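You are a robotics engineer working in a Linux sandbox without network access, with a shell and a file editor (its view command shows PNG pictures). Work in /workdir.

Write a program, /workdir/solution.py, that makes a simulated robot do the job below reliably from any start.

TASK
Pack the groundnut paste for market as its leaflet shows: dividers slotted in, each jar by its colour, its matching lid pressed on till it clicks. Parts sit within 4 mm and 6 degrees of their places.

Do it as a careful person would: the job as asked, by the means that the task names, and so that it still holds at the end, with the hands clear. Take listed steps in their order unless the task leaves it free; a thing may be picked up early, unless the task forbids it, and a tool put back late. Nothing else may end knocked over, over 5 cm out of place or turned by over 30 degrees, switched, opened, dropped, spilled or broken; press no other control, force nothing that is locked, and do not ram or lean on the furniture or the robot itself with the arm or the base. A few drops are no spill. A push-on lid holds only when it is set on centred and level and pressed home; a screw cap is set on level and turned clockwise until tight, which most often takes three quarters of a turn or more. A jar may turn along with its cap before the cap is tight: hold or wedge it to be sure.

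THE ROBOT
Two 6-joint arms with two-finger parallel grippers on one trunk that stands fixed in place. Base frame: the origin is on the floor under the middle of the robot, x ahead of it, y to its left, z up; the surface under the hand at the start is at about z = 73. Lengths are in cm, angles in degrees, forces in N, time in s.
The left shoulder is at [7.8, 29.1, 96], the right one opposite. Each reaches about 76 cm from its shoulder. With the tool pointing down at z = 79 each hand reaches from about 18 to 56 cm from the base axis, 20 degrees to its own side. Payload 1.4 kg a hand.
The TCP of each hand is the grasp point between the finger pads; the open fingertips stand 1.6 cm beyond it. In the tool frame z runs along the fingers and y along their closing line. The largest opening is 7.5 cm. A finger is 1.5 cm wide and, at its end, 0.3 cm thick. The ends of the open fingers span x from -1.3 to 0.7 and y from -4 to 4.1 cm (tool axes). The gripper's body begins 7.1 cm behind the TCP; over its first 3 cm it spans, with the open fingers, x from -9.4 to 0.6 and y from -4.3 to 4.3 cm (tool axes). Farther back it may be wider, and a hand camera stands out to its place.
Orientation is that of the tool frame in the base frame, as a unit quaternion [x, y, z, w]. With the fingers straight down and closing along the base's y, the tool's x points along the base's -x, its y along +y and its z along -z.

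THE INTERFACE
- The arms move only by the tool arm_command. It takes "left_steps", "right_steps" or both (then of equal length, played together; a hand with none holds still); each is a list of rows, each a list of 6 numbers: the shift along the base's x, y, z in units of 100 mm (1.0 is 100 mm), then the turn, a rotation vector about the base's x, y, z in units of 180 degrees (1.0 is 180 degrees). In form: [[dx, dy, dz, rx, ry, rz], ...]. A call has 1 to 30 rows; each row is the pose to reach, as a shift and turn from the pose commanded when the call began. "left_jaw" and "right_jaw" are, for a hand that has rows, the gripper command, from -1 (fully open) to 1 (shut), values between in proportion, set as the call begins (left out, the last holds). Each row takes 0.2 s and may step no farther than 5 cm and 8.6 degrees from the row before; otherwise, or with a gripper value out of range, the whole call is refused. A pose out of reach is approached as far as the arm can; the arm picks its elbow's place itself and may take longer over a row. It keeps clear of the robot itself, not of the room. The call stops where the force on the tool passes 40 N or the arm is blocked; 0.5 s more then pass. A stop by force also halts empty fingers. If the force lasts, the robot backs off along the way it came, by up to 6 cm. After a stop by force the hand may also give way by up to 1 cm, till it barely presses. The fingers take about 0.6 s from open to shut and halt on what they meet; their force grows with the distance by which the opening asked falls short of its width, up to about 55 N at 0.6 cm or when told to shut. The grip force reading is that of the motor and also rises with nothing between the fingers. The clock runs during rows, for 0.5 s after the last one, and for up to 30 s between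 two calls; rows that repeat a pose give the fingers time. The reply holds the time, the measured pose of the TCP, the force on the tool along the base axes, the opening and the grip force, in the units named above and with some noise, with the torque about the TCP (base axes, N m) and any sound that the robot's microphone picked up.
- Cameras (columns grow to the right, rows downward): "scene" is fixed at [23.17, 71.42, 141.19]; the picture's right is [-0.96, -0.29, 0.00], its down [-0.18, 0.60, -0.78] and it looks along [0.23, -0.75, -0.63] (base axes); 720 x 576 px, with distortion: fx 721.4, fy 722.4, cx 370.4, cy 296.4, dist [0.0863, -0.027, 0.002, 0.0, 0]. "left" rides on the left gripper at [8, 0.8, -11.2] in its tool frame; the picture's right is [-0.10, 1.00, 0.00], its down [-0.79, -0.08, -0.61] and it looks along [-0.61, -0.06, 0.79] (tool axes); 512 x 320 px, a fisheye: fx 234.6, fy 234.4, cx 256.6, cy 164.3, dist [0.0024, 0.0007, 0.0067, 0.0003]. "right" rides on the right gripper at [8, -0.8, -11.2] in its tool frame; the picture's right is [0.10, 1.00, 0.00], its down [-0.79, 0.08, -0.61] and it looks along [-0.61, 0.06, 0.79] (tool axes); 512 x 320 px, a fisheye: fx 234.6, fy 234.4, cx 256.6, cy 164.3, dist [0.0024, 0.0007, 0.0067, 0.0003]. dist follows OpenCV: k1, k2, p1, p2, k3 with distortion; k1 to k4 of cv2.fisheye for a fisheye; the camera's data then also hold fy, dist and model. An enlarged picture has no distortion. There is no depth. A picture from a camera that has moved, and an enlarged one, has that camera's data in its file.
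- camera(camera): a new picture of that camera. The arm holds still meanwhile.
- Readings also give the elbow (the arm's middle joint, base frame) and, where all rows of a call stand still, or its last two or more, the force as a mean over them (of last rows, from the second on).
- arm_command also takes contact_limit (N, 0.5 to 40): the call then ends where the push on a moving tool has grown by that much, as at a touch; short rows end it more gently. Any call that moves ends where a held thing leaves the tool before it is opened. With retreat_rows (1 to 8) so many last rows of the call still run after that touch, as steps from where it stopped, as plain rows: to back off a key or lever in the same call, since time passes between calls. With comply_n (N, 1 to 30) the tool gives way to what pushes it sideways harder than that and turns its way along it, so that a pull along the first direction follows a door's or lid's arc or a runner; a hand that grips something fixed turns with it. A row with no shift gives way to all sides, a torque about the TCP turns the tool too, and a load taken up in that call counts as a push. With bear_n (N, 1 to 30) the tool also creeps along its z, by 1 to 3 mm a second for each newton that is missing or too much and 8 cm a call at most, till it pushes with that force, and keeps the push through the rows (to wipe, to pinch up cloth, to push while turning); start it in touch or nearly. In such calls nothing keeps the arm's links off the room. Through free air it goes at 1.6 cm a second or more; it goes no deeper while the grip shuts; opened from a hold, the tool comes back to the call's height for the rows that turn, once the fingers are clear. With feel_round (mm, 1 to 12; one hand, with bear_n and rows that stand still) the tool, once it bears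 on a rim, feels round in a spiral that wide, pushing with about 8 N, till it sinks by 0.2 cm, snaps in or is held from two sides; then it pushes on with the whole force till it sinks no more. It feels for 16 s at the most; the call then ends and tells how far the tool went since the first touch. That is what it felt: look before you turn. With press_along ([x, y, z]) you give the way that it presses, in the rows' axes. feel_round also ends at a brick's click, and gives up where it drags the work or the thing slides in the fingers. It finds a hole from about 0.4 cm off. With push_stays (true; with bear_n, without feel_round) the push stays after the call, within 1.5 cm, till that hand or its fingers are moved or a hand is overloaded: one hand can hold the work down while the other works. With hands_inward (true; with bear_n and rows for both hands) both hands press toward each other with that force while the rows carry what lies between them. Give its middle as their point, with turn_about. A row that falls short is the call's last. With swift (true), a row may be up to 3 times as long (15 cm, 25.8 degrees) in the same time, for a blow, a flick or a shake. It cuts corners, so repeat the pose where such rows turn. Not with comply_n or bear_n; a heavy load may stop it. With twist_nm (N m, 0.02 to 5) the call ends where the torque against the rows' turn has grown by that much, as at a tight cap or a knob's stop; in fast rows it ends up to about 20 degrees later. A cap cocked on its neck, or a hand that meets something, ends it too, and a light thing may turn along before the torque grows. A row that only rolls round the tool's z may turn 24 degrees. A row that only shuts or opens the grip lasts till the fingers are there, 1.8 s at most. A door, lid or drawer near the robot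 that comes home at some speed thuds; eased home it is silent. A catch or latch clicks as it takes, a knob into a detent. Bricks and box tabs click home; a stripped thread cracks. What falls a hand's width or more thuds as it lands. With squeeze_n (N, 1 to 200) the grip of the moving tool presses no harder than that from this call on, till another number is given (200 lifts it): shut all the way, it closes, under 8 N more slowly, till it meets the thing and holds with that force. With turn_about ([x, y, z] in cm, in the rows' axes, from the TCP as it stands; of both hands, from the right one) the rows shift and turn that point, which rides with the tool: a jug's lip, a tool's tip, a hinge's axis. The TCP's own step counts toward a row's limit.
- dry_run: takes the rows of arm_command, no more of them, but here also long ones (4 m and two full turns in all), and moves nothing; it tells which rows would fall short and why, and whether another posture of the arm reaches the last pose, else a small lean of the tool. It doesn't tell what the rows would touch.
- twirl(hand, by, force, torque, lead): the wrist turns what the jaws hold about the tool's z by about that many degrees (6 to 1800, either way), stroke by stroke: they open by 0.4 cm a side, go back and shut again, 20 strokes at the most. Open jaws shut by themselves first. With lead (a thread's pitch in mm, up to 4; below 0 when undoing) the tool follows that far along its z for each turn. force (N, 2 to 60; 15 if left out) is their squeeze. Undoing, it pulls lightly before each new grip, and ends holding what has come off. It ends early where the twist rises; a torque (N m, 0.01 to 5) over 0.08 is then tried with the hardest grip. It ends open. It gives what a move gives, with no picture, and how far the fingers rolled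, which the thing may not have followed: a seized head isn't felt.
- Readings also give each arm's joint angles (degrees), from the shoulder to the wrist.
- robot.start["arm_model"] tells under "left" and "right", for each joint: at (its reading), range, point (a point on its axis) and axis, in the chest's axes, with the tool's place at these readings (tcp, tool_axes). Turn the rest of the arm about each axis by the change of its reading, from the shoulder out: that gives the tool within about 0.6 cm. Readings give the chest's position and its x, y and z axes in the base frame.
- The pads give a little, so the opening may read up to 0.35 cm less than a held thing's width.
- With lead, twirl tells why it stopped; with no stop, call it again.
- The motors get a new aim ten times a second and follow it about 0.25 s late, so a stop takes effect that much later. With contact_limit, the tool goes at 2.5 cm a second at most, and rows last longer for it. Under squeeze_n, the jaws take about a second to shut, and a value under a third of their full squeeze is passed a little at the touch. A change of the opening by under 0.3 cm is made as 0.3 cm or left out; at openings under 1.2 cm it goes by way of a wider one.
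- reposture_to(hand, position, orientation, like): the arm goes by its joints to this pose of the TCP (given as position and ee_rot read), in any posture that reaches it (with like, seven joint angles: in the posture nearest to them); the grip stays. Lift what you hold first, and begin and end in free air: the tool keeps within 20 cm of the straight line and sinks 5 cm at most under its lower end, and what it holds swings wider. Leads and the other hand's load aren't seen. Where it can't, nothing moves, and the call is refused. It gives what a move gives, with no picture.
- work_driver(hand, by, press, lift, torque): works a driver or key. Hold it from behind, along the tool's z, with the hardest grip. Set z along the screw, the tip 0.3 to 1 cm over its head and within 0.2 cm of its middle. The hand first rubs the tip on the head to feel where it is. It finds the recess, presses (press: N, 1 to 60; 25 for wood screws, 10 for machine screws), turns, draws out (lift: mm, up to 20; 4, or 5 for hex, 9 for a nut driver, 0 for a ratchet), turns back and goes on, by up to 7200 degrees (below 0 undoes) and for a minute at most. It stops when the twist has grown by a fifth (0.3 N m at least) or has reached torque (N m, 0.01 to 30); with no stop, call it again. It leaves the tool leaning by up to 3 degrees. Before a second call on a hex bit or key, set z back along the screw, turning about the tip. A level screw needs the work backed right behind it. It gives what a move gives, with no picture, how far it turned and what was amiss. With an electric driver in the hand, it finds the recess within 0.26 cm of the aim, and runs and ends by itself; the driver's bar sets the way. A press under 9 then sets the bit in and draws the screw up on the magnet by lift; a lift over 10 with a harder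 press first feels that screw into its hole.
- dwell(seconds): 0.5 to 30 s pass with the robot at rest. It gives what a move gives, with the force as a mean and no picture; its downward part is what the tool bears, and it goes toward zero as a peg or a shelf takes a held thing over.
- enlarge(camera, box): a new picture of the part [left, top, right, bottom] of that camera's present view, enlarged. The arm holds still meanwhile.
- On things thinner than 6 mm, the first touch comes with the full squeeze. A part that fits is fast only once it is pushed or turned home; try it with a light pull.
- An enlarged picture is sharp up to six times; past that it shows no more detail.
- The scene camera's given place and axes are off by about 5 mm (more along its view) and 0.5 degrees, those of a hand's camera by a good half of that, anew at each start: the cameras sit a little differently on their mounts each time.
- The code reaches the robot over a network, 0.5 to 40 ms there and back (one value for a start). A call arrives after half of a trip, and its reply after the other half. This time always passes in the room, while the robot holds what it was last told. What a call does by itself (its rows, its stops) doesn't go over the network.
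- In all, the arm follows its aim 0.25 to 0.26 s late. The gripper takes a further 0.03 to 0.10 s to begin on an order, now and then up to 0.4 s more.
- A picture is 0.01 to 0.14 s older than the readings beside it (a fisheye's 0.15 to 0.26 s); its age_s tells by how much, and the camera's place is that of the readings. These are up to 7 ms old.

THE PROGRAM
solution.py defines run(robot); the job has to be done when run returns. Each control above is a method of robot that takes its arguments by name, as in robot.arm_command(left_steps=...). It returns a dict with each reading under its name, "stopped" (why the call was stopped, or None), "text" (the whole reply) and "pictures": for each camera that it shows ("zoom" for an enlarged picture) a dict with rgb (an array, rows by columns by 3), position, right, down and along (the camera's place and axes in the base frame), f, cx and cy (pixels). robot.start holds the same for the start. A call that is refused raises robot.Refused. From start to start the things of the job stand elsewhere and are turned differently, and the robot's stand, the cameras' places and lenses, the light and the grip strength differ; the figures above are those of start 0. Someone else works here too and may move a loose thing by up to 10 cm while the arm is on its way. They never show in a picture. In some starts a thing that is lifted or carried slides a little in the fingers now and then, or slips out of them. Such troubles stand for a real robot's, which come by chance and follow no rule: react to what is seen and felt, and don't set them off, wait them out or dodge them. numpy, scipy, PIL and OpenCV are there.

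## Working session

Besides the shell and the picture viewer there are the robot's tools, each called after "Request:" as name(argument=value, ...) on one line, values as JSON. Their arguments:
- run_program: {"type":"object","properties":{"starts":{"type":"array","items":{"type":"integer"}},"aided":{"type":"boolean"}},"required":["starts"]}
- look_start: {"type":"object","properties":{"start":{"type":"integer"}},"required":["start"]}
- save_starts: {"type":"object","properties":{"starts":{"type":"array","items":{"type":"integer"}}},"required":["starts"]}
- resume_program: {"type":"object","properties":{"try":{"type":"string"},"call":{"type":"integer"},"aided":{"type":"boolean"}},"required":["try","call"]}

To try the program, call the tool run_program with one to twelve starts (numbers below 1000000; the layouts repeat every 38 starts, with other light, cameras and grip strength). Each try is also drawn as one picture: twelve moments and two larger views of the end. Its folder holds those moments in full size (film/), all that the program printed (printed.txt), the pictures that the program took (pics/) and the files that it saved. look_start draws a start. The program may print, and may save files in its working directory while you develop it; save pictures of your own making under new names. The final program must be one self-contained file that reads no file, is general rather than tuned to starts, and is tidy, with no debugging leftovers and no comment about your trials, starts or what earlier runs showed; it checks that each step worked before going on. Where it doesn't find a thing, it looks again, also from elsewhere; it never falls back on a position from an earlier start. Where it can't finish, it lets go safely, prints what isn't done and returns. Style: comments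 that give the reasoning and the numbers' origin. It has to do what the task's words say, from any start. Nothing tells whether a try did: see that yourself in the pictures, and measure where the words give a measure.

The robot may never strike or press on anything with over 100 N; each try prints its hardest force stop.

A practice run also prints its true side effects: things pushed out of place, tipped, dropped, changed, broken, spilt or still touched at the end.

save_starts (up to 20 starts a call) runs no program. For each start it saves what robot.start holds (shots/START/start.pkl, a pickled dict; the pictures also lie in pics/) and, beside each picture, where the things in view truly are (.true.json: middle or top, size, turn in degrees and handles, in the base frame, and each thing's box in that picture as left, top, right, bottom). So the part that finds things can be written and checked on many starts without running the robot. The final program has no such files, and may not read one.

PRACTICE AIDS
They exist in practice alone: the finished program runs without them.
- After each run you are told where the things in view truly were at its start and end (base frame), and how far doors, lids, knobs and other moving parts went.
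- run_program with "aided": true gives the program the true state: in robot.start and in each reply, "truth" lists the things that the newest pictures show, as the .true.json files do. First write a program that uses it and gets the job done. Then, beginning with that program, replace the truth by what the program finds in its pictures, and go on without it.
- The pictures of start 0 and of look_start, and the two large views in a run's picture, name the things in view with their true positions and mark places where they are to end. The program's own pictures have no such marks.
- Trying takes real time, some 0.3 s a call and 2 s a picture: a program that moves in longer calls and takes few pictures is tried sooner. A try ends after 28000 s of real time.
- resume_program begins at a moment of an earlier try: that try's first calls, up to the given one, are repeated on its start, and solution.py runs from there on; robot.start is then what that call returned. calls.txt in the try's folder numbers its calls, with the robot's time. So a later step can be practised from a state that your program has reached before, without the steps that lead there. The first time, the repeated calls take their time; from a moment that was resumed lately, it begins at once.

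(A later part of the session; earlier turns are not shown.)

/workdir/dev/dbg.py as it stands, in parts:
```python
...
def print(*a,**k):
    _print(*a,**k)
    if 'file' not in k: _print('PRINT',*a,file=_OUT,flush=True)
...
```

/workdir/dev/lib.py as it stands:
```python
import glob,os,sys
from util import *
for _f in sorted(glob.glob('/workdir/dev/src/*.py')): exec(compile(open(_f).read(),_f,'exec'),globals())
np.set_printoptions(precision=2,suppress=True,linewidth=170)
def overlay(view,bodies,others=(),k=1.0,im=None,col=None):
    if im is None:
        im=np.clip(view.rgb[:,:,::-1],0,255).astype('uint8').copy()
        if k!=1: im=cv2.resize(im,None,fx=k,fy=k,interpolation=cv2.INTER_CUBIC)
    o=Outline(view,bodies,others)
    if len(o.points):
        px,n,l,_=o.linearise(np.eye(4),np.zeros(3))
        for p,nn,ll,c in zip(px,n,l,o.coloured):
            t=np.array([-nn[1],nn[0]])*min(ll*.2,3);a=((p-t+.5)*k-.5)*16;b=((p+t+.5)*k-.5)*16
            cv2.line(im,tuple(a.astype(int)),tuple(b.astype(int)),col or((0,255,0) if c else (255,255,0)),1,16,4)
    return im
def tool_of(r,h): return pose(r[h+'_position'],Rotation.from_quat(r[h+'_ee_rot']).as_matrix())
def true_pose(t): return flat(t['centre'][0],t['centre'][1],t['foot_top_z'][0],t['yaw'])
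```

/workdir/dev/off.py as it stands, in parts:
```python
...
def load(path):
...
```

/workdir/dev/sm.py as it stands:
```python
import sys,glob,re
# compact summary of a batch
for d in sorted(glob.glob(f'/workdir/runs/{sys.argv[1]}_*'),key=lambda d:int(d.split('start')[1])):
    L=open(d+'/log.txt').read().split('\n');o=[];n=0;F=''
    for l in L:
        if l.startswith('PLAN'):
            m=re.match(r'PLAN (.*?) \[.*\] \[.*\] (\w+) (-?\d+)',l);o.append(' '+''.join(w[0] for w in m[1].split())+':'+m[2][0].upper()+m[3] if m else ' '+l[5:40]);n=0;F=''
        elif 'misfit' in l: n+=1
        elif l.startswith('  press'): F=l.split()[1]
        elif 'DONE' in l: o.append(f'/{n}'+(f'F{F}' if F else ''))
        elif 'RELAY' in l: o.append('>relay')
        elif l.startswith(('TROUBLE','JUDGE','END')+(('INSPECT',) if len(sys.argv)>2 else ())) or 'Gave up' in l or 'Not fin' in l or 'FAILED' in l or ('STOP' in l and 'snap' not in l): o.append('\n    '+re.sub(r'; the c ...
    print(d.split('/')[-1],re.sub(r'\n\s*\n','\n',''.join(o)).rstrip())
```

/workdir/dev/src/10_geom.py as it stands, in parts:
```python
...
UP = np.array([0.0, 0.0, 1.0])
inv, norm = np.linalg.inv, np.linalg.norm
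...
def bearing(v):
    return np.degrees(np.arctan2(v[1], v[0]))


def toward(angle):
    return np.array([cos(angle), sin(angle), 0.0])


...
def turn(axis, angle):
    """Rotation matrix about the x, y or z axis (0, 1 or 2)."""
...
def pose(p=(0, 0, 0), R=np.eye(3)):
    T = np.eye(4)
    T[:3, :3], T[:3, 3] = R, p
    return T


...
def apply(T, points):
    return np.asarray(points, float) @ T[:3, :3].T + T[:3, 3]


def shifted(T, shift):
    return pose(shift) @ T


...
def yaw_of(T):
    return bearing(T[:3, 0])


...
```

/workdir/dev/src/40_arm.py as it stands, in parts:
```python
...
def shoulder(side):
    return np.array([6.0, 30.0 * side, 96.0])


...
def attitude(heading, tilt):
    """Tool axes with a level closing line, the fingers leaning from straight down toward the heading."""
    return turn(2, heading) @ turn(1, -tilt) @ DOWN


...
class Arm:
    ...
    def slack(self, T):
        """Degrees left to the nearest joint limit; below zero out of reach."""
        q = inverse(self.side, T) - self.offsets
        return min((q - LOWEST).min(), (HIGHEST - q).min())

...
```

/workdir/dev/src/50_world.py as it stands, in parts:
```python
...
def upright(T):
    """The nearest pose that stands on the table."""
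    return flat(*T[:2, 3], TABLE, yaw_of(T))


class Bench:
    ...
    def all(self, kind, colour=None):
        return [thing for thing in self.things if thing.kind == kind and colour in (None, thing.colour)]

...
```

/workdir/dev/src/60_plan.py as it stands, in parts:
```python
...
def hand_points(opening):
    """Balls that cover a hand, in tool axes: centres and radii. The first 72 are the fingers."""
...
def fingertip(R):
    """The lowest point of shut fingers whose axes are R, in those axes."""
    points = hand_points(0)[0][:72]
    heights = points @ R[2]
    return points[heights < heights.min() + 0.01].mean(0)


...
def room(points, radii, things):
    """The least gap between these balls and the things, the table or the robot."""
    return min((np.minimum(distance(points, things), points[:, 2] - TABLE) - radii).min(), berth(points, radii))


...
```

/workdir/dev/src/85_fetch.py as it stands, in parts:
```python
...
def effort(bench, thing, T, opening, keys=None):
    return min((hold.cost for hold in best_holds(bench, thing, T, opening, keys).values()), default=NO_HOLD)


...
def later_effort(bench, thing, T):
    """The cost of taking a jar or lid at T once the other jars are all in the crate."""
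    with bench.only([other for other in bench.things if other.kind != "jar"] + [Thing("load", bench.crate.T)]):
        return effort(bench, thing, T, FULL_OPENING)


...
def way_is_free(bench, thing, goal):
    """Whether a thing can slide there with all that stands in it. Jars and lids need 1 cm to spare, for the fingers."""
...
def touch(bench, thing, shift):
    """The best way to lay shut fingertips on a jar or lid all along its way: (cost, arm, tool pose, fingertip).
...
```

```bash
cd /workdir/dev; python3 sm.py 051 | grep -v "TROUBLE a .* out of reach\|crate is not where" | cut -c1-230
```

```text
051_start116  sr:L12/0 ld:R26/6
    TROUBLE the right arm was stopped: out of reach travel 1427 glide 953 _p 2671 play 923 call 116
    sd:R19/5 sd:R19/7 rj:L49/5 rj:L32>relay rj:R26/6 rj:L19>relay rj:R32/6 yj:L49
   >relay yj:R19/6 yj:R19/5 yj:L19>relay yj:R12/7 rl:R19/5F20 rl:R19/4F20 rl:R45>relay rl:R19/4F20 yl:R12/4F20 yl:R12/4F27 yl:R41>relay yl:R12/4F20 f:R19/3 f:R19/4 f:R19/5 f:R12/3 f:R19/2 f:R19/3 f:R19/2
    JUDGE 15  l1/-0 s1/-0 s0/-0 j0/0 j2/0 j2/0 j1/0 j1/0 j1/0 l2/-0 l0/-0 l2/-0 l1/-0 l1/-0 l1/1
    END calls 1127 clock 2238.1 real 2539 cpu 273
051_start125  ld:L19/8 sd:L19/8 sd:R19/6 rj:L26/6 rj:L19/5 rj:L19/5 yj:L26/6 yj:L19/5 yj:L12/5 rl:R-12>relay rl:L26/10F20 rl:R12>relay rl:L12/4F27 rl:R19/4F20 yl:L26/9F20 yl:R19/4F20 yl:L12/4F20 f:L19/4 f:L19/2 f:L26/4 f:L19/2 f:L
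    JUDGE 15  l1/-0 s1/-0 s1/-0 j0/0 j1/0 j1/0 j1/0 j1/0 j2/0 l1/-0 l0/-0 l1/-0 l2/-0 l1/1 l1/-0
    END calls 1035 clock 2005.5 real 2360 cpu 242
051_start127  ld:L19/9 sd:L26/9 sd:L12/8 f:L49
    TROUBLE the yellow jar needs another hold fetch_far_thing 2440 carry_aside 2405 take 1773 grip 1734 call 211
    d:L46
    TROUBLE the yellow jar is not where it was advance 2545 fetch_far_thing 2440 drag 2337 sight 1149 call 225
    TROUBLE the left arm was stopped: out of reach travel 1427 glide 953 _p 2671 play 923 call 282
    suf:L44
    TROUBLE the yellow jar on its side needs another hold <genexpr> 2585 advance 2542 set_right 2398 grip 1734 call 296
    TROUBLE the yellow jar on its side cant be taken where it lies pack 2585 <genexpr> 2585 advance 2542 set_right 2394 call 307
    f:L49
    TROUBLE the yellow jar is not where it was take 1773 grip 1726 look 1717 sight 1149 call 366
    TROUBLE the yellow jar on its side is not where it was <genexpr> 2585 advance 2542 set_right 2389 size_up 2360 call 427
    TROUBLE the yellow jar on its side is not where it was <genexpr> 2585 advance 2542 set_right 2389 size_up 2360 call 503
    TROUBLE the yellow jar on its side is not where it was <genexpr> 2585 advance 2542 set_right 2389 size_up 2360 call 565
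    TROUBLE the yellow jar on its side cant be taken where it lies pack 2585 <genexpr> 2585 advance 2542 set_right 2394 call 642
    TROUBLE the yellow jar on its side is not where it was <genexpr> 2585 advance 2542 set_right 2389 size_up 2360 call 704
    TROUBLE the yellow jar on its side is not where it was <genexpr> 2585 advance 2542 set_right 2389 size_up 2360 call 778
    PRINT Gave up on the step of the red jars. Not done: red jars yellow jars red lids yellow lids
    JUDGE 3  l0/-0 s0/-0 s1/-0
    END calls 783 clock 1522.3 real 2002 cpu 452
051_start129  sr:L12/0 sc:L19/0 ld:L19/8 sd:R32/5 sd:R26/10 rj:L12>relay rj:L37>relay rj:R37/5 rj:R32/5 rj:L26/5 yj:L49/5 yj:L32/6 yj:L19/5 rl:R37/5F27 rl:R26
    TROUBLE the red lid needs another hold <genexpr> 2585 advance 2547 take 1773 grip 1734 call 589
    rl:R41/9F27 rl:R19/5F20 yl:R49/5F20 yl:R12>relay yl:R19>relay yl:L37/4F20 yl:L26/5F27 f:R37/3 f:R32/4 f:R19/3 f:R41/3 f:L26/3
    JUDGE 15  l0/-0 s1/-0 s0/-0 j1/0 j2/0 j1/0 j1/0 j1/0 j1/0 l2/-0 l1/-0 l1/-0 l1/-0 l1/-0 l1/-0
    END calls 1043 clock 2146.1 real 2767 cpu 429
051_start132  ld:L19/10 sd:L19/6 sd:L12/6 d:R51/0 d:R56/0 rj:L32/7 rj:L26/5 rj:L26/5 yj:L53>relay yj:L19/5 yj:L19
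    SOUND/STOP  stopped in row 5 left hand: the held thing left the tool 895.0 call 430
    TROUBLE the left arm was stopped: stopped in row 5 left hand: the held thing left the tool travel 1427 glide 953 _p 2671 play 923 call 430
    yj:L19/5 yj:L19/5 rl:R37/4F20 rl:R19>relay rl:L26/4F20 rl:L26/4F27 yl:R37/4F20 yl:R26
    TROUBLE the yellow lid is not where it was take 1773 grip 1742 look 1717 sight 1149 call 730
    yl:R26/4F20 yl:R49>relay yl:L12/4F27 f:L32/2 f:L26/2 f:L26/3 f:L19/2
    JUDGE 15  l1/-0 s1/-0 s1/-0 j1/0 j2/0 j2/0 j2/0 j2/0 j2/0 l2/-0 l1/-0 l2/-0 l2/-0 l2/1 l2/-0
    END calls 962 clock 1930.0 real 2258 cpu 253
051_start138  sr:L12/0 sc:L19/0 ld:L19/8 sd:R37/7 sd:R26/6 d:R51/0 rj:L41/5 rj:L26/5 rj:L12/5 yj:L37
    SOUND/STOP  stopped in row 6 left hand: the held thing left the tool 828.3 call 391
    TROUBLE the left arm was stopped: stopped in row 6 left hand: the held thing left the tool travel 1427 glide 953 _p 2671 play 923 call 391
    yj:L37/5 yj:L26/5 yj:L12/5 rl:R32/4F20 rl:L26/4F20 rl:R19/4F27 yl:R45
    SOUND/STOP  stopped in row 16 right hand: the arm was blocked hand on something outside 1472.8 call 698
    SOUND/STOP  stopped in row 15 right hand: the arm was blocked hand on something outside 1479.9 call 700
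    SOUND/STOP  stopped in row 15 right hand: the arm was blocked hand on something outside 1487.2 call 702
    TROUBLE the yellow lid does not snap <genexpr> 2585 advance 2548 deliver 2489 cap 2117 call 704
    yl:R53
    TROUBLE the yellow lid needs another hold <genexpr> 2585 advance 2547 take 1773 grip 1734 call 726
    yl:R41
   >relay yl:L26/4F27 yl:R32/5F20
    PRINT Gave up on the step of the yellow lids. Not done: yellow lids
    JUDGE 15  l1/-0 s1/-0 s1/-0 j4/0! j4/0 j2/0 j4/0! j1/0 j3/0 l17/-3! l2/-0 l4/-0 l4/-0! l3/-0 l1/-0
    END calls 900 clock 1904.0 real 2438 cpu 311
051_start139  sr:L12/0 sc:R19/0 ld:R26/7 sd:L32/5 sd:L26/8 rj:L41/5 rj:R32/5 rj:L32/8 yj:L45/5 yj:L19/5 yj:L19/5 rl:R37/5F20 rl:R26/4F27 rl:R12/4F20 yl:R32>relay yl:L26/4F20 yl:R26/4F20 yl:R12/4F27 f:L41/1 f:R26/5 f:R19/3 f:L32/5 
    JUDGE 15  l1/-0 s1/-0 s1/-0 j1/0 j2/0 j3/0 j1/0 j0/0 j1/0 l1/-0 l2/-0 l3/-0 l1/-0 l0/-0 l1/-0
    END calls 1015 clock 2080.2 real 2480 cpu 294
051_start140  sr:R12/0 sc:L26/0 ld:L26/8 sd:R32/13 sd:L26/7 d:L64/0 rj:L53/6 rj:L37/5 rj:L26/5 yj:L49
    TROUBLE the crate has moved by 3 cm and 3 degrees deliver 2490 stand_in 2042 arrive 1923 look 1904 call 420
   >relay sc:L26/0 yj:L26/5 yj:L26/5 yj:L26/5 rl:L37/4F20 rl:R12>relay rl:L37
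    SOUND/STOP  stopped in row 16 left hand: the arm was blocked hand on something outside 1664.2 call 667
   /4F27
    PRINT Gave up on the step of the red lids. Not done: red lids yellow lids
    JUDGE 11  l1/-0 s1/-0 s1/-0 j2/0 j3/0 j3/0 j2/0 j4/0 j4/0! l3/1 l4/-0
    END calls 720 clock 2099.9 real 4054 cpu 2031
051_start145  sc:L12/0 ld:L26/6 sd:L19/6 sd:L12/5 d:R46/0 rj:L26/5 rj:L19/5 rj:L26/5 yj:L41/5 yj:L12/5 yj:L19/5 rl:R32/4F20 rl:L19/4F20 rl:R45>relay rl:L19
    TROUBLE the red lid does not go on its jar <genexpr> 2585 advance 2548 deliver 2489 cap 2100 call 667
    TROUBLE the red lid does not go on its jar <genexpr> 2585 advance 2538 deliver 2489 cap 2100 call 770
    PRINT Gave up on the step of the red lids. Not done: red lids yellow lids
    SOUND/STOP  stopped in row 7 left hand: the force on the tool passed its limit at 40 N the readings are from after the stop 2417.1 call 1185
    JUDGE 11  l1/-0 s2/-0 s0/-0 j5/0! j2/0 j3/0 j4/0 j5/0! j4/0! l4/-0 l4/1!
    END calls 1192 clock 2434.2 real 3306 cpu 560
051_start147  sr:L12/0 sc:L19/0 ld:L19/8 sd:L26/8 sd:L19/12 d:R56/0 d:R60/0 rj:L37/6 rj:L26
    SOUND/STOP  stopped in row 7 left hand: the held thing left the tool 785.4 call 345
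    TROUBLE the left arm was stopped: stopped in row 7 left hand: the held thing left the tool take 1777 ease 968 _p 2671 play 923 call 345
    rj:L26/6 rj:L19/6 yj:L41/6 yj:L19/5 yj:L19/6 rl:R45/4F27 rl:L32/4F20 rl:R12>relay rl:L19/6F20 yl:R32/6F20 yl:L19/4F20 yl:R19>relay yl:L12/4F20 f:L37/2 f:L26/3 f:L26/2 f:L19/4 f:L12/4
    JUDGE 15  l0/-0 s1/-0 s0/-0 j1/0 j1/0 j0/0 j1/0 j2/0 j1/0 l1/-0 l1/-0 l0/-0 l1/-0 l2/-0 l1/-0
    END calls 1069 clock 2258.4 real 2571 cpu 305
051_start150  ld:R26/5 sd:R26/5 sd:R19/8 rj:L32/6 rj:L12>relay rj:R26/5 rj:L41/8 yj:L45/5 yj:L26/6 yj:L19/5 rl:R26/4F20 rl:R26/4F27 rl:R37/4F27 yl:R12/9F20 yl:R12/5F27 yl:R45>relay yl:L19/5F20 f:R26/2 f:R12/2 f:R12/5
    JUDGE 15  l0/-0 s2/-0 s1/-0 j2/0 j2/0 j2/0 j2/0 j1/0 j0/0 l2/-0 l2/-0 l2/1 l1/-0 l1/1 l0/-0
    END calls 927 clock 1860.2 real 2132 cpu 213
051_start151  ld:L12/6 sd:R19/6 sd:L12/6 rj:L37/6 rj:L12/5 rj:L12/5 yj:L19/5 yj:L19/5 yj:L19/5 rl:R19/4F20 rl:L32/4F20 rl:L12/4F27 yl:R12/4F20 yl:R19/4F27 yl:L12
    TROUBLE the left arm was stopped: out of reach grip 1744 ease 973 _p 2671 play 923 call 643
    yl:L-3/5F27 f:L19/2 f:L12/5 f:L12/3 f:L12/2
    JUDGE 15  l0/-0 s1/-0 s1/-0 j1/0 j1/0 j2/0 j2/0 j2/0 j0/0 l2/-0 l1/-0 l1/-0 l2/-0 l0/-0 l2/-0
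    END calls 829 clock 1639.5 real 1967 cpu 205
```

```bash
cd /workdir/dev; grep -n "^PLAN\|^map\|hardest\|TROUBLE" ../runs/051_start140/log.txt | cut -c1-330 | head -30; grep -n "^PLAN\|^map\|hardest\|TROUBLE" ../runs/051_start145/log.txt | cut -c1-200 | sed -n '12,22p'
```

```text
19:map crate(63,5) leaflet(81,5) rack(46,5) long divider(50,4) short divider(46,5) short divider(41,6) red jar(42,32) red jar(62,21) red jar(72,27) yellow jar(59,28) yellow jar(43,22) yellow jar(77,10) red lid(52,-11) red lid(57,-25) red lid(76,-4) yellow lid(46,-25) yellow lid(64,-13) yellow lid(71,-22)
20:PLAN shift rack [-4.2  0. ] [0.] right 12 call 49
28:  hardest 20.0 [np.float64(2.3), np.float64(2.4), np.float64(2.4)]
29:PLAN shift crate [-4.14 -0.73] [16.] left 26 call 66
39:PLAN long divider [44.93  4.02] [0. 0.] left 26 -7.0 -97 3.0 call 86
74:PLAN short divider [36.49  4.8 ] [3.3 0. ] right 32 -2.6 83 2.9 call 144
120:PLAN short divider [40.65  4.6 ] [-3.3  0. ] left 26 -2.6 -98 2.1 call 211
155:PLAN drag [77.28 10.46] [-6.58  2.39] left 64 call 263
159:PLAN red jar [72.25 26.73] [6.6 3.3] left 53 0.0 -33 10.4 call 276
186:PLAN red jar [41.96 32.25] [0.  3.3] left 37 0.0 84 4.5 call 312
214:PLAN red jar [61.87 20.65] [-6.6  3.3] left 26 0.0 -10 1.4 call 352
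248:PLAN yellow jar [69.91 11.74] [ 6.6 -3.3] left 49 0.0 -26 7.3 call 403
257:TROUBLE the crate has moved by 3 cm and 3 degrees [('deliver', 2490), ('stand_in', 2042), ('arrive', 1923), ('look', 1904)] call 420
260:PLAN shift crate [4.62 7.52] [-27.37] left 26 call 430
268:PLAN yellow jar [44.01 -7.41] [-6.6 -3.3] left 26 0.0 -45 1.5 call 449
292:PLAN yellow jar [58.96 28.14] [ 0.  -3.3] left 26 0.0 -2 1.2 call 483
315:PLAN yellow jar [42.63 22.56] [ 6.6 -3.3] left 26 0.0 -11 1.4 call 516
350:PLAN red lid [ 50.21 -12.98] [-6.6  3.3] left 37 0.0 -44 4.1 call 565
382:PLAN red lid [ 57.4  -25.33] [0.  3.3] right 12 0.0 5 11.0 call 607
392:PLAN red lid [43.79 -7.04] [0.  3.3] left 37 0.0 -44 5.0 call 630
423:TROUBLE a red lid is out of reach [('pack', 2585), ('<genexpr>', 2585), ('advance', 2546), ('choose', 2464)] call 671
425:TROUBLE a red lid is out of reach [('pack', 2585), ('<genexpr>', 2585), ('advance', 2546), ('choose', 2464)] call 675
427:TROUBLE a red lid is out of reach [('pack', 2585), ('<genexpr>', 2585), ('advance', 2546), ('choose', 2464)] call 679
429:TROUBLE a red lid is out of reach [('pack', 2585), ('<genexpr>', 2585), ('advance', 2546), ('choose', 2464)] call 683
431:TROUBLE a red lid is out of reach [('pack', 2585), ('<genexpr>', 2585), ('advance', 2546), ('choose', 2464)] call 687
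433:TROUBLE a red lid is out of reach [('pack', 2585), ('<genexpr>', 2585), ('advance', 2546), ('choose', 2464)] call 691
435:TROUBLE a red lid is out of reach [('pack', 2585), ('<genexpr>', 2585), ('advance', 2546), ('choose', 2464)] call 695
437:TROUBLE a red lid is out of reach [('pack', 2585), ('<genexpr>', 2585), ('advance', 2546), ('choose', 2464)] call 699
439:TROUBLE a red lid is out of reach [('pack', 2585), ('<genexpr>', 2585), ('advance', 2546), ('choose', 2464)] call 703
441:TROUBLE a red lid is out of reach [('pack', 2585), ('<genexpr>', 2585), ('advance', 2546), ('choose', 2464)] call 707
237:PLAN yellow jar [44.82 21.45] [ 0.  -3.3] left 12 0.0 -32 0.7 call 372
261:PLAN yellow jar [52.02 31.58] [ 6.6 -3.3] left 19 0.0 2 2.0 call 406
294:PLAN red lid [ 60.95 -24.69] [6.6 3.3] right 32 0.0 6 4.1 call 451
323:PLAN red lid [ 35.92 -10.  ] [0.  3.3] left 19 0.0 -53 0.8 call 489
352:PLAN red lid [67.73 -5.41] [-6.6  3.3] right 45 0.0 22 8.9 call 528
361:PLAN red lid [39.1  -5.45] [-6.6  3.3] left 19 0.0 -47 0.5 call 551
471:TROUBLE the red lid does not go on its jar [('<genexpr>', 2585), ('advance', 2548), ('deliver', 2489), ('cap', 2100)] call 667
575:TROUBLE the red lid does not go on its jar [('<genexpr>', 2585), ('advance', 2538), ('deliver', 2489), ('cap', 2100)] call 770
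582:TROUBLE the crate is not where it was [('arrive', 1933), ('lower', 1945), ('look', 1901), ('sight_crate', 1126)] call 779
644:TROUBLE the crate is not where it was [('cap', 2096), ('stir', 1962), ('look', 1901), ('sight_crate', 1126)] call 850
676:TROUBLE the crate is not where it was [('arrive', 1933), ('lower', 1945), ('look', 1901), ('sight_crate', 1126)] call 892
```

```bash
cd /workdir/dev; cat dv.sh fs.py t_q.py | head -60; awk '/^PLAN red lid/{n++} n>=4' ../runs/051_start145/log.txt | head -70 | cut -c1-190
```

```text
#!/bin/bash
# compact log of a run: dv.sh RUN [from] [n]
sed -n "${2:-1},\$p" /workdir/runs/$1/log.txt | grep -v "crate[012] score" | awk '/\] held/{sub(/.*score /,""); printf "h%s ",$1; next} {print}' | sed 's/  */ /g; s/EST \[[^]]*\]//' | cut -c1-170 | head -${3:-80}
import sys,glob
from util import *
# fs.py run n1 n2 ... (a-b ranges)  -> v/a.png
d=sorted(glob.glob(f'/workdir/runs/{sys.argv[1]}*'))[-1]
ns=[]
for a in sys.argv[2:]:
    ns+=list(range(int(a.split('-')[0]),int(a.split('-')[-1])+1))
ims=[cv2.imread(f'{d}/f{n:04d}.jpg') for n in ns];ims=[i for i in ims if i is not None]
sheet(ims,min(len(ims),3 if len(ims)<7 else 4),'/workdir/dev/v/a.png',1 if len(ims)<7 else .8)
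from off import *
lib.note=lambda *a:None
b=load('/workdir/runs/049_start87/s472.pkl')
t=min(b.all('lid'),key=lambda t:t.T[0,3]);H=best_holds(b,t,t.T,7.5)
pts,rad=hand_points(7.5)
for h in sorted(H.values(),key=lambda h:h.cost)[:6]: print(h.arm.name,h.tilt,round(h.heading),round(h.cost,1),round(berth(apply(h.tool(t.T),pts),rad),1),blind(h.arm,h.tool(t.T),t.T))
b=load('/workdir/runs/049_start89/s231.pkl')
t=min(b.all('jar'),key=lambda t:t.T[1,3]);H=best_holds(b,t,t.T,7.5);print(t.T[:3,3])
for h in sorted(H.values(),key=lambda h:h.cost)[:6]: print(h.arm.name,h.tilt,round(h.heading),round(h.cost,1))
# inverted jar in 91
b=load('/workdir/runs/049_start91/s579.pkl');b.things=[t for t in b.things if not(t.colour=='yellow' and t.kind!='lid')]
V=[]
for n in ('649_left','652_left','655_left','659_right','662_right','665_right'):
    f=f'/workdir/runs/049_start91/pics/{n}.json';a=b.arms['right' in f];v=View(dict(json.load(open(f)),rgb=cv2.imread(f[:-4]+'png')[:,:,::-1]));v.joints=inverse(a.side,v.T@inv(a.given_mount));a.held=None;a.place(v);V.append(v)
for o in aligned(b,V):
    print([(k,z,[(round(e,2),T[:2,3].round()) for e,T in sightings(b,o,[Thing(k,flat(0,0,TABLE+z),'yellow')])]) for k,z in (("jar", 0), ("inverted", 0), ("fallen", 0), ("fallen", RIM))])
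PLAN red lid [39.1  -5.45] [-6.6  3.3] left 19 0.0 -47 0.5 call 551
    [228] red lid score 0.90 n 62 z 1.4 [-0.09 -0.08  0.   -0.43 -0.63  0.39]
    [229] red lid score 0.88 n 60 z 0.5 [-0.01 -0.01  0.    0.13  0.02  0.01]
    [230] red lid score 0.83 n 51 z 0.5 [ 0.16  0.1   0.    0.   -0.03 -0.01]
  take miss [ 0.06 -0.08 -0.  ]
  grip 5.38
    [231] held red lid score 0.80 n 37 z 0.6 [ 0.    0.52  0.   -0.   -0.    0.02]
    [232] crate0 score 0.85 n 286 z 0.9 [ 0.01 -0.06 -0.02  0.02  0.12 -0.12]
    [233] held red lid score 0.83 n 39 z 0.7 [ 0.    0.69  0.   -0.   -0.   -0.01]
    [234] red jar score 0.46 n 109 z 1.0 [ 0.    0.    0.    0.07  0.03 -0.  ]
     misfit [ 0.36 -0.05  6.73  0.36 -0.05  6.73] 0.8 TRUE [ 0.3  -0.01  6.6 ] tilt 177 dz 0.3 EST [ 0.35 -0.05  6.73] 569
    [235] crate0 score 0.78 n 235 z 0.7 [-0.14  0.   -0.06  0.03  0.05 -0.08]
    [236] held red lid score 0.78 n 40 z 0.7 [ 0.    3.07  0.   -0.01 -0.01  0.13]
    [237] red jar score 0.38 n 78 z 0.2 [ 0.    0.    0.   -0.    0.01  0.  ]
     misfit [ 0.07 -0.19  4.07  0.07 -0.19  4.07] 3.2 TRUE [-0.  -0.1  4.1] tilt 178 dz 0.1 EST [ 0.08 -0.15  4.07] 572
    [238] crate0 score 0.78 n 189 z 0.5 [ 0.    0.04 -0.    0.06 -0.03 -0.06]
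    [239] held red lid score 0.67 n 37 z 0.2 [ 0.   -0.21  0.    0.01 -0.   -0.  ]
     misfit [ 0.03 -0.05  2.04  0.03 -0.05  2.04] 0.3 TRUE [0.  0.1 2. ] tilt 175 dz 0.5 EST [ 0.03 -0.05  2.04] 575
    [240] crate0 score 0.77 n 154 z 0.5 [-0.05  0.1   0.03  0.04  0.01 -0.08]
    [241] held red lid score 0.69 n 38 z 0.8 [ 0.    3.52  0.    0.01  0.01 -0.1 ]
     misfit [-0.04  0.07  1.31 -0.04  0.07  1.31] 2.6 TRUE [-0.2 -0.1  1.2] tilt 179 dz 0.1 EST [-0.04  0.1   1.31] 578
    [242] crate0 score 0.85 n 132 z 0.3 [-0.01 -0.07  0.02 -0.   -0.06 -0.01]
    [243] held red lid score 0.75 n 44 z 2.0 [ 0.    1.77  0.   -0.07 -0.02  0.02]
     misfit [0.1  0.71 1.23 0.1  0.71 1.23] 0.2 TRUE [-0.3   0.11  1.2 ] tilt 180 dz -0.0 EST [0.1  0.71 1.23] 581
    [244] crate0 score 0.79 n 210 z 0.7 [-0.08 -0.06  0.05  0.11  0.06  0.02]
    [245] held red lid score 0.85 n 42 z 1.5 [ 0.    1.49  0.    0.    0.02 -0.  ]
    [246] red jar score 0.43 n 84 z 1.9 [ 0.    0.    0.    0.54 -0.41  0.01]
     misfit [-0.48 -1.05  4.32 -0.48 -1.05  4.32] 3.1 TRUE [-0.52 -0.99  4.3 ] tilt 178 dz 0.3 EST [-0.47 -1.01  4.32] 586
    [247] crate0 score 0.91 n 164 z 0.6 [-0.08 -0.14 -0.03 -0.05 -0.09  0.02]
    [248] held red lid score 0.89 n 45 z 0.6 [ 0.    0.52  0.    0.01  0.   -0.02]
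    [249] red jar score 0.43 n 92 z 0.2 [ 0.    0.    0.    0.01 -0.   -0.  ]
     misfit [-0.13  0.09  4.24 -0.13  0.09  4.24] 0.7 TRUE [-0.2  0.1  4.2] tilt 179 dz 0.2 EST [-0.13  0.09  4.24] 589
    [250] crate0 score 0.88 n 150 z 0.5 [-0.05 -0.12 -0.01 -0.03 -0.    0.05]
    [251] held red lid score 0.89 n 45 z 0.5 [ 0.    0.09  0.    0.02 -0.01 -0.03]
     misfit [ 0.11 -0.13  2.21  0.11 -0.13  2.21] 0.1 TRUE [ 0.1 -0.1  2.2] tilt 178 dz 0.2 EST [ 0.11 -0.13  2.21] 592
    [252] crate0 score 0.87 n 119 z 0.3 [ 0.01 -0.    0.06 -0.01 -0.01 -0.04]
    [253] held red lid score 0.85 n 47 z 2.2 [ 0.    2.    0.   -0.02 -0.01  0.07]
     misfit [0.05 0.18 1.2  0.05 0.18 1.2 ] 0.6 TRUE [0.1 0.2 1.2] tilt 180 dz -0.0 EST [0.05 0.18 1.2 ] 595
    [254] crate0 score 0.83 n 108 z 0.9 [ 0.03  0.21  0.18 -0.07 -0.04  0.08]
    [255] held red lid score 0.78 n 45 z 0.8 [ 0.    3.94  0.   -0.    0.01 -0.06]
     misfit [0.04 0.46 1.15 0.04 0.46 1.15] 1.9 TRUE [0.21 0.4  1.2 ] tilt 179 dz 0.1 EST [0.04 0.48 1.15] 598
    [256] crate0 score 0.86 n 150 z 1.1 [ 0.26  0.14  0.17  0.05 -0.01  0.1 ]
    [257] held red lid score 0.82 n 43 z 0.4 [ 0.    0.3   0.   -0.01  0.    0.01]
    [258] red jar score 0.46 n 111 z 0.8 [ 0.    0.    0.    0.04  0.2  -0.04]
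     misfit [-0.06 -0.46  4.51 -0.06 -0.46  4.51] 1.5 TRUE [-0.01 -0.4   4.5 ] tilt 179 dz 0.1 EST [-0.05 -0.44  4.51] 603
    [259] crate0 score 0.87 n 139 z 0.9 [ 0.18  0.15 -0.02 -0.02 -0.05  0.09]
    [260] held red lid score 0.85 n 46 z 0.1 [ 0.   -0.04  0.   -0.   -0.   -0.  ]
    [261] red jar score 0.46 n 108 z 0.2 [ 0.  0.  0. -0.  0. -0.]
     misfit [-0.09  0.07  4.29 -0.09  0.07  4.29] 0.0 TRUE [-0.1  0.1  4.3] tilt 178 dz 0.2 EST [-0.09  0.07  4.29] 606
    [262] crate0 score 0.83 n 122 z 0.7 [ 0.    0.13 -0.05 -0.03 -0.03  0.1 ]
    [263] held red lid score 0.89 n 47 z 0.1 [ 0.   -0.05  0.    0.    0.    0.01]
     misfit [0.04 0.1  2.12 0.04 0.1  2.12] 0.2 TRUE [0.  0.1 2.1] tilt 178 dz 0.3 EST [0.04 0.1  2.12] 609
    [264] crate0 score 0.82 n 106 z 0.5 [-0.    0.16  0.02 -0.03  0.03  0.04]
    [265] held red lid score 0.80 n 51 z 1.1 [ 0.    1.05  0.    0.   -0.    0.03]
     misfit [0.18 0.52 1.18 0.18 0.52 1.18] 0.1 TRUE [0.21 0.5  1.2 ] tilt 179 dz 0.1 EST [0.18 0.51 1.18] 612
    [266] crate0 score 0.80 n 105 z 0.7 [-0.04  0.2   0.08  0.02  0.08  0.06]
    [267] held red lid score 0.83 n 48 z 0.8 [ 0.    3.76  0.   -0.06 -0.01  0.02]
     misfit [0.1  0.57 1.17 0.1  0.57 1.17] 1.9 TRUE [0.11 0.5  1.2 ] tilt 180 dz -0.0 EST [0.1  0.6  1.16] 615
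    [268] crate0 score 0.88 n 132 z 0.9 [ 0.08  0.11 -0.01  0.04 -0.05  0.12]
    [269] held red lid score 0.86 n 48 z 0.3 [ 0.   -0.26  0.    0.   -0.01 -0.  ]
    [270] red jar score 0.46 n 107 z 0.3 [ 0.    0.    0.   -0.02 -0.01 -0.  ]
     misfit [-0.27 -0.23  4.56 -0.27 -0.23  4.56] 0.8 TRUE [-0.31 -0.29  4.6 ] tilt 179 dz 0.1 EST [-0.27 -0.22  4.56] 620
    [271] crate0 score 0.85 n 120 z 0.5 [ 0.03  0.14  0.02  0.01 -0.02  0.06]
    [272] held red lid score 0.87 n 48 z 0.1 [ 0.   -0.08  0.    0.   -0.    0.  ]
    [273] red jar score 0.46 n 114 z 0.1 [ 0.  0.  0.  0.  0. -0.]
     misfit [-0.08  0.01  4.2  -0.08  0.01  4.2 ] 0.2 TRUE [-0.1 -0.1  4.2] tilt 179 dz 0.1 EST [-0.08  0.02  4.2 ] 623
    [274] crate0 score 0.83 n 114 z 0.7 [-0.04  0.12 -0.07 -0.02 -0.06  0.08]
    [275] held red lid score 0.83 n 46 z 0.3 [ 0.   -0.17  0.    0.01  0.    0.01]
     misfit [-0.01  0.04  2.24 -0.01  0.04  2.24] 0.2 TRUE [-0.  -0.1  2.3] tilt 178 dz 0.2 EST [-0.01  0.04  2.24] 626
    [276] crate0 score 0.72 n 93 z 0.4 [-0.01  0.12 -0.04 -0.05 -0.01  0.  ]
```

```bash
cd /workdir/dev; grep -n -A5 "^PLAN drag" ../runs/051_start145/log.txt | cut -c1-170; sed -n '352,361p' ../runs/051_start145/log.txt | cut -c1-170; python3 - <<'E'
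import pickle,glob
for f in sorted(glob.glob('/workdir/runs/051_start145/L*.pkl'),key=lambda f:int(f.split('/L')[-1][:-4])):
    d=pickle.load(open(f,'rb'))
    n=d['n']
    if n<570:
        L=[(t['centre'],t['tilt']) for t in d['truth'] if 'lid' in t['name'] and (t['tilt']>8)]
        if L: print(n,d['who'],L)
E
```

```text
125:PLAN drag [70.49  0.27] [ -6.5  -11.26] right 46 call 208
126-    [77] red lid score 0.86 n 60 z 1.0 [-0.05 -0.1   0.   -0.06  0.46  0.28]
127-    [78] red lid score 0.84 n 63 z 6.4 [0.02 0.01 0.   3.8  5.12 0.13]
128-  DONE [67.73 -5.41]
129-PLAN red jar [61.67 31.54] [6.6 3.3] left 26 0.0 2 3.8 call 223
130-    [79] red jar score 0.55 n 158 z 0.8 [ 0.3  -0.1   0.    0.12 -0.15 -0.06]
PLAN red lid [67.73 -5.41] [-6.6  3.3] right 45 0.0 22 8.9 call 528
    [223] red lid score 0.77 n 51 z 1.0 [-0.13  0.17  0.   -0.15  0.37 -0.25]
    [224] red lid score 0.78 n 63 z 0.8 [-0.13  0.2   0.    0.05 -0.15  0.04]
    [225] red lid score 0.80 n 61 z 0.8 [ 0.05  0.28  0.    0.01 -0.05 -0.03]
  take miss [ 0.08 -0.05  0.01]
  grip 5.38
    [226] held red lid score 0.90 n 48 z 1.4 [0.   0.74 0.   0.02 0.02 0.09]
  RELAY [38.8 -5.6]
    [227] held red lid score 0.77 n 47 z 0.5 [ 0.    0.61  0.   -0.08  0.01  0.21]
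PLAN red lid [39.1  -5.45] [-6.6  3.3] left 19 0.0 -47 0.5 call 551
223 ('drag', 'fetch_far_thing', 'advance') [([66.7, -4.3, 73.8], 180)]
228 ('look', 'grip', 'take') [([66.7, -4.3, 73.8], 180)]
231 ('look', 'grip', 'take') [([66.7, -4.3, 73.8], 180)]
234 ('look', 'grip', 'take') [([66.7, -4.3, 73.8], 180)]
238 ('take', 'advance', '<genexpr>') [([66.7, -4.3, 73.8], 180)]
242 ('look', 'arrive', 'stand_in') [([66.7, -4.3, 73.8], 180)]
245 ('look', 'lower', 'arrive') [([66.7, -4.3, 73.8], 180)]
248 ('look', 'lower', 'hover') [([66.7, -4.3, 73.8], 180)]
251 ('look', 'enter', '<genexpr>') [([66.7, -4.3, 73.8], 180)]
254 ('look', 'stand_in', 'deliver') [([66.7, -4.3, 73.8], 180)]
258 ('finish', 'stand_in', 'deliver') [([66.7, -4.3, 73.8], 180)]
261 ('look', 'grip', 'take') [([66.7, -4.3, 73.8], 180)]
264 ('look', 'grip', 'take') [([66.7, -4.3, 73.8], 180)]
267 ('look', 'grip', 'take') [([66.7, -4.3, 73.8], 180)]
271 ('take', 'advance', '<genexpr>') [([66.7, -4.3, 73.8], 180)]
274 ('look', 'arrive', 'stand_in') [([66.7, -4.3, 73.8], 180)]
277 ('look', 'lower', 'arrive') [([66.7, -4.3, 73.8], 180)]
280 ('look', 'lower', 'hover') [([66.7, -4.3, 73.8], 180)]
283 ('look', 'enter', '<genexpr>') [([66.7, -4.3, 73.8], 180)]
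286 ('look', 'stand_in', 'deliver') [([66.7, -4.3, 73.8], 180)]
290 ('finish', 'stand_in', 'deliver') [([66.7, -4.3, 73.8], 180)]
293 ('look', 'grip', 'take') [([66.7, -4.3, 73.8], 180)]
296 ('look', 'grip', 'take') [([66.7, -4.3, 73.8], 180)]
299 ('look', 'grip', 'take') [([66.7, -4.3, 73.8], 180)]
303 ('look', 'grip', 'take') [([66.7, -4.3, 73.8], 180)]
307 ('take', 'advance', '<genexpr>') [([66.7, -4.3, 73.8], 180)]
311 ('look', 'arrive', 'stand_in') [([66.7, -4.3, 73.8], 180)]
314 ('look', 'lower', 'arrive') [([66.7, -4.3, 73.8], 180)]
317 ('look', 'lower', 'hover') [([66.7, -4.3, 73.8], 180)]
320 ('look', 'enter', '<genexpr>') [([66.7, -4.3, 73.8], 180)]
323 ('look', 'stand_in', 'deliver') [([66.7, -4.3, 73.8], 180)]
327 ('finish', 'stand_in', 'deliver') [([66.7, -4.3, 73.8], 180)]
331 ('overhead', 'crate_views', 'inspect') [([66.7, -4.3, 73.8], 180)]
335 ('overhead', 'crate_views', 'inspect') [([66.7, -4.3, 73.8], 180)]
339 ('overhead', 'crate_views', 'inspect') [([66.7, -4.3, 73.8], 180)]
343 ('look', 'grip', 'take') [([66.7, -4.3, 73.8], 180)]
346 ('look', 'grip', 'take') [([66.7, -4.3, 73.8], 180)]
349 ('look', 'grip', 'take') [([66.7, -4.3, 73.8], 180)]
353 ('take', 'advance', '<genexpr>') [([66.7, -4.3, 73.8], 180)]
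356 ('look', 'arrive', 'stand_in') [([66.7, -4.3, 73.8], 180)]
359 ('look', 'lower', 'arrive') [([66.7, -4.3, 73.8], 180)]
362 ('look', 'lower', 'hover') [([66.7, -4.3, 73.8], 180)]
365 ('look', 'enter', '<genexpr>') [([66.7, -4.3, 73.8], 180)]
368 ('look', 'stand_in', 'deliver') [([66.7, -4.3, 73.8], 180)]
372 ('finish', 'stand_in', 'deliver') [([66.7, -4.3, 73.8], 180)]
376 ('look', 'grip', 'take') [([66.7, -4.3, 73.8], 180)]
379 ('look', 'grip', 'take') [([66.7, -4.3, 73.8], 180)]
382 ('look', 'grip', 'take') [([66.7, -4.3, 73.8], 180)]
386 ('take', 'advance', '<genexpr>') [([66.7, -4.3, 73.8], 180)]
390 ('look', 'arrive', 'stand_in') [([66.7, -4.3, 73.8], 180)]
393 ('look', 'lower', 'arrive') [([66.7, -4.3, 73.8], 180)]
396 ('look', 'lower', 'hover') [([66.7, -4.3, 73.8], 180)]
399 ('look', 'enter', '<genexpr>') [([66.7, -4.3, 73.8], 180)]
402 ('look', 'stand_in', 'deliver') [([66.7, -4.3, 73.8], 180)]
406 ('finish', 'stand_in', 'deliver') [([66.7, -4.3, 73.8], 180)]
409 ('look', 'grip', 'take') [([66.7, -4.3, 73.8], 180)]
412 ('look', 'grip', 'take') [([66.7, -4.3, 73.8], 180)]
415 ('look', 'grip', 'take') [([66.7, -4.3, 73.8], 180)]
419 ('take', 'advance', '<genexpr>') [([66.7, -4.3, 73.8], 180)]
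422 ('look', 'arrive', 'stand_in') [([66.7, -4.3, 73.8], 180)]
425 ('look', 'lower', 'arrive') [([66.7, -4.3, 73.8], 180)]
428 ('look', 'lower', 'hover') [([66.7, -4.3, 73.8], 180)]
431 ('look', 'enter', '<genexpr>') [([66.7, -4.3, 73.8], 180)]
435 ('look', 'stand_in', 'deliver') [([66.7, -4.3, 73.8], 180)]
439 ('finish', 'stand_in', 'deliver') [([66.7, -4.3, 73.8], 180)]
443 ('overhead', 'crate_views', 'inspect') [([66.7, -4.3, 73.8], 180)]
447 ('overhead', 'crate_views', 'inspect') [([66.7, -4.3, 73.8], 180)]
451 ('overhead', 'crate_views', 'inspect') [([66.7, -4.3, 73.8], 180)]
456 ('look', 'grip', 'take') [([66.7, -4.3, 73.8], 180)]
459 ('look', 'grip', 'take') [([66.7, -4.3, 73.8], 180)]
462 ('look', 'grip', 'take') [([66.7, -4.3, 73.8], 180)]
466 ('take', 'advance', '<genexpr>') [([66.7, -4.3, 73.8], 180)]
469 ('look', 'arrive', 'cap') [([66.7, -4.3, 73.8], 180)]
472 ('look', 'lower', 'arrive') [([66.7, -4.3, 73.8], 180)]
475 ('look', 'lower', 'hover') [([66.7, -4.3, 73.8], 180)]
478 ('look', 'enter', 'cap') [([66.7, -4.3, 73.8], 180)]
482 ('cap', 'deliver', 'advance') [([66.7, -4.3, 73.8], 180)]
489 ('cap', 'deliver', 'advance') [([66.7, -4.3, 73.8], 180)]
494 ('look', 'grip', 'take') [([66.7, -4.3, 73.8], 180)]
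497 ('look', 'grip', 'take') [([66.7, -4.3, 73.8], 180)]
500 ('look', 'grip', 'take') [([66.7, -4.3, 73.8], 180)]
504 ('take', 'advance', '<genexpr>') [([66.7, -4.3, 73.8], 180)]
508 ('look', 'arrive', 'cap') [([66.7, -4.3, 73.8], 180)]
511 ('look', 'lower', 'arrive') [([66.7, -4.3, 73.8], 180)]
514 ('look', 'lower', 'hover') [([66.7, -4.3, 73.8], 180)]
517 ('look', 'enter', 'cap') [([66.7, -4.3, 73.8], 180)]
521 ('cap', 'deliver', 'advance') [([66.7, -4.3, 73.8], 180)]
528 ('cap', 'deliver', 'advance') [([66.7, -4.3, 73.8], 180)]
533 ('look', 'grip', 'take') [([66.7, -4.3, 73.8], 180)]
536 ('look', 'grip', 'take') [([66.7, -4.3, 73.8], 180)]
539 ('look', 'grip', 'take') [([66.7, -4.3, 73.8], 180)]
543 ('take', 'advance', '<genexpr>') [([66.3, -4.4, 75.2], 179)]
547 ('set_down', 'deliver', 'advance') [([38.4, -5.1, 77.7], 177)]
556 ('look', 'grip', 'take') [([38.0, -5.2, 73.8], 180)]
559 ('look', 'grip', 'take') [([38.0, -5.2, 73.8], 180)]
562 ('look', 'grip', 'take') [([38.0, -5.2, 73.8], 180)]
566 ('take', 'advance', '<genexpr>') [([38.0, -5.3, 76.0], 180)]
569 ('look', 'arrive', 'cap') [([53.1, 15.0, 86.2], 177)]
```

```bash
cd /workdir/dev; cat > t_q.py <<'E'
from off import *
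import time
lib.note=lambda *a:None
b=load('/workdir/runs/051_start140/s276.pkl')
print(b.crate.T[:2,3],yaw_of(b.crate.T),[a.offsets.round(1) for a in b.arms])
t=max(b.all('lid'),key=lambda t:t.T[0,3]);print(t.T[:3,3],[norm((t.T[:3,3]-shoulder(s))[:2]) for s in (1,-1)])
pts,rad=hand_points(0)
others=[o for o in b.things if o is not t]
top=upright(t.T)[:3,3]+t.height*UP
for arm in b.arms[1:]:
  for tilt in (51,56,60,64,68,72,76):
    for roll in (-87,87):
      o=[]
      for swing in (-30,-15,0,15,30):
        outward=bearing(top-shoulder(arm.side));R=attitude(outward+swing,tilt)@turn(2,roll);tip=fingertip(R)
        tool=pose(top-1*toward(outward)-R@tip,R)
        o.append(f'{arm.slack(tool):5.0f}/{room(apply(tool,pts),rad,others):4.1f}')
      print(tilt,roll,*o)
for L in (4,7):
  for a in range(80,281,20):
    g=shifted(t.T,L*toward(a));print(L,a,way_is_free(b,t,g),round(later_effort(b,t,g),1),round(effort(b,t,g,7.5),1),round(touch(b,t,L*toward(a))[0],1),end=' | ')
E
python3 t_q.py; grep -n "^PLAN drag\|^PLAN shift\|^map" ../runs/048_start26/log.txt | cut -c1-330
```

```text
[58.41  4.07] -75.99646409760041 [array([-1.9, -0.5, -0.1, -4. ,  0.1, -3.1]), array([-1.9,  0.9, -1.2,  1.7, -1.2, -0.7])]
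[75.91 -4.13 73.  ] [np.float64(77.79974015173357), np.float64(74.54610044878014)]
51 -87   -14/-0.6   -14/-1.0   -14/-0.6    -5/-0.7   -14/-0.8
51 87   -14/-0.7    -5/-0.3   -14/ 1.5   -14/ 1.5   -14/ 1.5
56 -87   -14/-0.5   -14/-0.8    -1/-0.9    12/-0.6     5/-0.7
56 87     5/-0.5    12/-0.3    -1/ 1.5   -14/ 1.5   -14/ 1.5
60 -87   -14/-1.0   -14/-0.7    10/-0.8    18/-0.7     9/-0.8
60 87    10/-1.0    18/-0.8    10/ 1.0   -14/ 0.7   -14/ 0.7
64 -87   -14/-1.0   -14/-0.9    15/-0.8    21/-0.8    11/-0.9
64 87    12/-1.1    22/-0.9    15/ 0.1   -14/-0.1   -14/ 0.8
68 -87   -14/-0.9   -14/-1.0    18/-0.7    22/-0.7    13/-0.9
68 87    14/-1.1    23/-0.9    18/-0.7   -14/-0.9   -14/ 0.5
72 -87   -14/-1.1   -14/-1.1    20/-1.4    23/-1.4    15/-0.9
72 87    17/-1.4    24/-1.6    20/-1.6   -14/-1.8   -14/-0.1
76 -87   -14/-2.0   -14/-2.0   -14/-2.0   -14/-2.0   -14/-1.2
76 87   -14/-1.4   -14/-0.0   -14/-1.9   -14/-1.6   -14/-2.0
4 80 True 20.0 20.0 inf | 4 100 True 20.0 20.0 inf | 4 120 True 20.0 20.0 inf | 4 140 True 20.0 20.0 inf | 4 160 True 20.0 20.0 inf | 4 180 True 20.0 20.0 5.3 | 4 200 True 20.0 20.0 5.3 | 4 220 True 20.0 20.0 inf | 4 240 True 20.0 20.0 inf | 4 260 True 20.0 20.0 inf | 4 280 True 20.0 20.0 5.5 | 7 80 True 20.0 20.0 inf | 7 100 True 20.0 20.0 inf | 7 120 True 20.0 20.0 inf | 7 140 True 20.0 20.0 inf | 7 160 False 20.0 20.0 inf | 7 180 False 20.0 20.0 inf | 7 200 False 20.0 20.0 5.3 | 7 220 True 5.2 5.2 inf | 7 240 True 5.5 5.5 inf | 7 260 True 20.0 20.0 inf | 7 280 True 20.0 20.0 5.6 | 19:map crate(63,5) leaflet(82,5) rack(46,5) long divider(50,4) short divider(46,5) short divider(41,5) red jar(42,32) red jar(62,21) red jar(73,26) yellow jar(59,28) yellow jar(43,22) yellow jar(77,10) red lid(51,-11) red lid(57,-26) red lid(76,-5) yellow lid(46,-25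) yellow lid(64,-13) yellow lid(71,-22)
20:PLAN shift rack [-4.2  0. ] [0.] right 12 call 57
29:PLAN shift crate [-4.14 -0.73] [16.] left 26 call 74
163:PLAN drag [76.61 10.28] [-6.58  2.39] left 64 call 278
167:PLAN drag [75.88 -4.62] [-5.   -8.66] right 56 call 291
```

```bash
cd /workdir/dev; n=$(grep -n "^PLAN yellow lid" ../runs/051_start138/log.txt | head -1 | cut -d: -f1); ./dv.sh 051_start138 $n 34
```

```text
PLAN yellow lid [ 70.21 -18.35] [-6.6 -3.3] right 45 0.0 10 6.4 call 655
 [268] yellow lid score 0.73 n 51 z 0.4 [-0.01 0.05 0. 0.25 0.06 0.11]
 [269] yellow lid score 0.61 n 48 z 0.8 [-0.09 0.05 0. 0.08 -0.16 0.08]
 [270] yellow lid score 0.54 n 41 z 0.6 [-0.09 0.1 0. -0. -0.09 -0.01]
 take miss [-0.1 -0.14 -0.08]
 grip 5.34
h0.60 h0.35 [274] yellow jar score 0.46 n 72 z 0.9 [0. 0. 0. 0.05 0.05 0. ]
 misfit [0.45 0.24 4.31 0.45 0.24 4.31] 2.1 TRUE [0.78 0.63 4.8 ] tilt 3 dz 0.4  674
h0.38 [277] yellow jar score 0.47 n 73 z 0.2 [ 0. 0. 0. -0.01 -0.01 -0. ]
 misfit [ 0.05 -0.01 4.06 0.05 -0.01 4.06] 0.5 TRUE [0.53 0.47 4.5 ] tilt 5 dz 0.6  677
h0.41 misfit [-0.31 -0.24 2.75 -0.31 -0.24 2.75] 0.2 TRUE [0.2 0.25 3.2 ] tilt 6 dz 0.8  680
h0.42 misfit [-0.58 -0.31 2.28 -0.58 -0.31 2.28] 0.5 TRUE [0.14 0.33 2.8 ] tilt 6 dz 0.8  683
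h0.39 misfit [-0.13 -0.11 2.29 -0.13 -0.11 2.29] 0.2 TRUE [0.56 0.6 2.9 ] tilt 6 dz 0.7  686
h0.51 misfit [ 0.09 -0.08 0.47 0.09 -0.08 0.47] 0.3 TRUE [0.73 0.71 1.1 ] tilt 6 dz 0.9  689
 [287] yellow lid score 0.25 n 17 z 3.3 [-0. -1.04 0. 0.4 1.13 0.69]
 lid [ 0.09 -0.08 0.47] 0.27385250473223505
 press 20 [-1.9, -1.0, -1.9] [0.43 0.25 0.16]
 SOUND/STOP [] stopped in row 16 (right hand): the arm was blocked (hand on something outside); the commanded pose is now the measured one 1472.8 call 698
 press 27 [-7.0, -6.0, 0.5] [ 0.2 0.17 -0.16]
 SOUND/STOP [] stopped in row 15 (right hand): the arm was blocked (hand on something outside); the commanded pose is now the measured one 1479.9 call 700
 press 33 [-1.6, -0.7, 1.6] [-0.02 0.09 -0.76]
 SOUND/STOP [] stopped in row 15 (right hand): the arm was blocked (hand on something outside); the commanded pose is now the measured one 1487.2 call 702
 press 39 [-4.1, -3.1, 0.6] [-0.36 -0.05 -0.99]
PRINT Trouble: the yellow lid does not snap.
TROUBLE the yellow lid does not snap [('<genexpr>', 2585), ('advance', 2548), ('deliver', 2489), ('cap', 2117)] call 704
 [291] yellow lid score 0.54 n 37 z 2.2 [-0.81 -1.38 0. -1.11 -0.51 -1.27]
PLAN yellow lid [58.78 1.82] [-6.6 -3.3] right 53 0.0 81 10.9 call 721
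PRINT Trouble: the yellow lid needs another hold.
TROUBLE the yellow lid needs another hold [('<genexpr>', 2585), ('advance', 2547), ('take', 1773), ('grip', 1734)] call 726
PLAN yellow lid [ 46.91 -23.48] [-6.6 -3.3] right 41 0.0 -71 6.5 call 728
 [293] yellow lid score 0.61 n 45 z 0.9 [-0.06 -0. 0. 0.1 0.15 -0.29]
 [294] yellow lid score 0.41 n 5 z 0.1 [ 0.01 -0.01 0. 0.01 -0.08 0. ]
 [295] yellow lid score 0.65 n 47 z 0.5 [-0.1 0.05 0. 0.01 0.13 0.02]
 [296] yellow lid score 0.64 n 50 z 0.3 [ 0.02 0.09 0. -0.01 0.01 0.03]
```

```bash
cd /workdir/dev; python3 fs.py 051_start138 270 271 273 276 279 285
```

```text
(no output)
```

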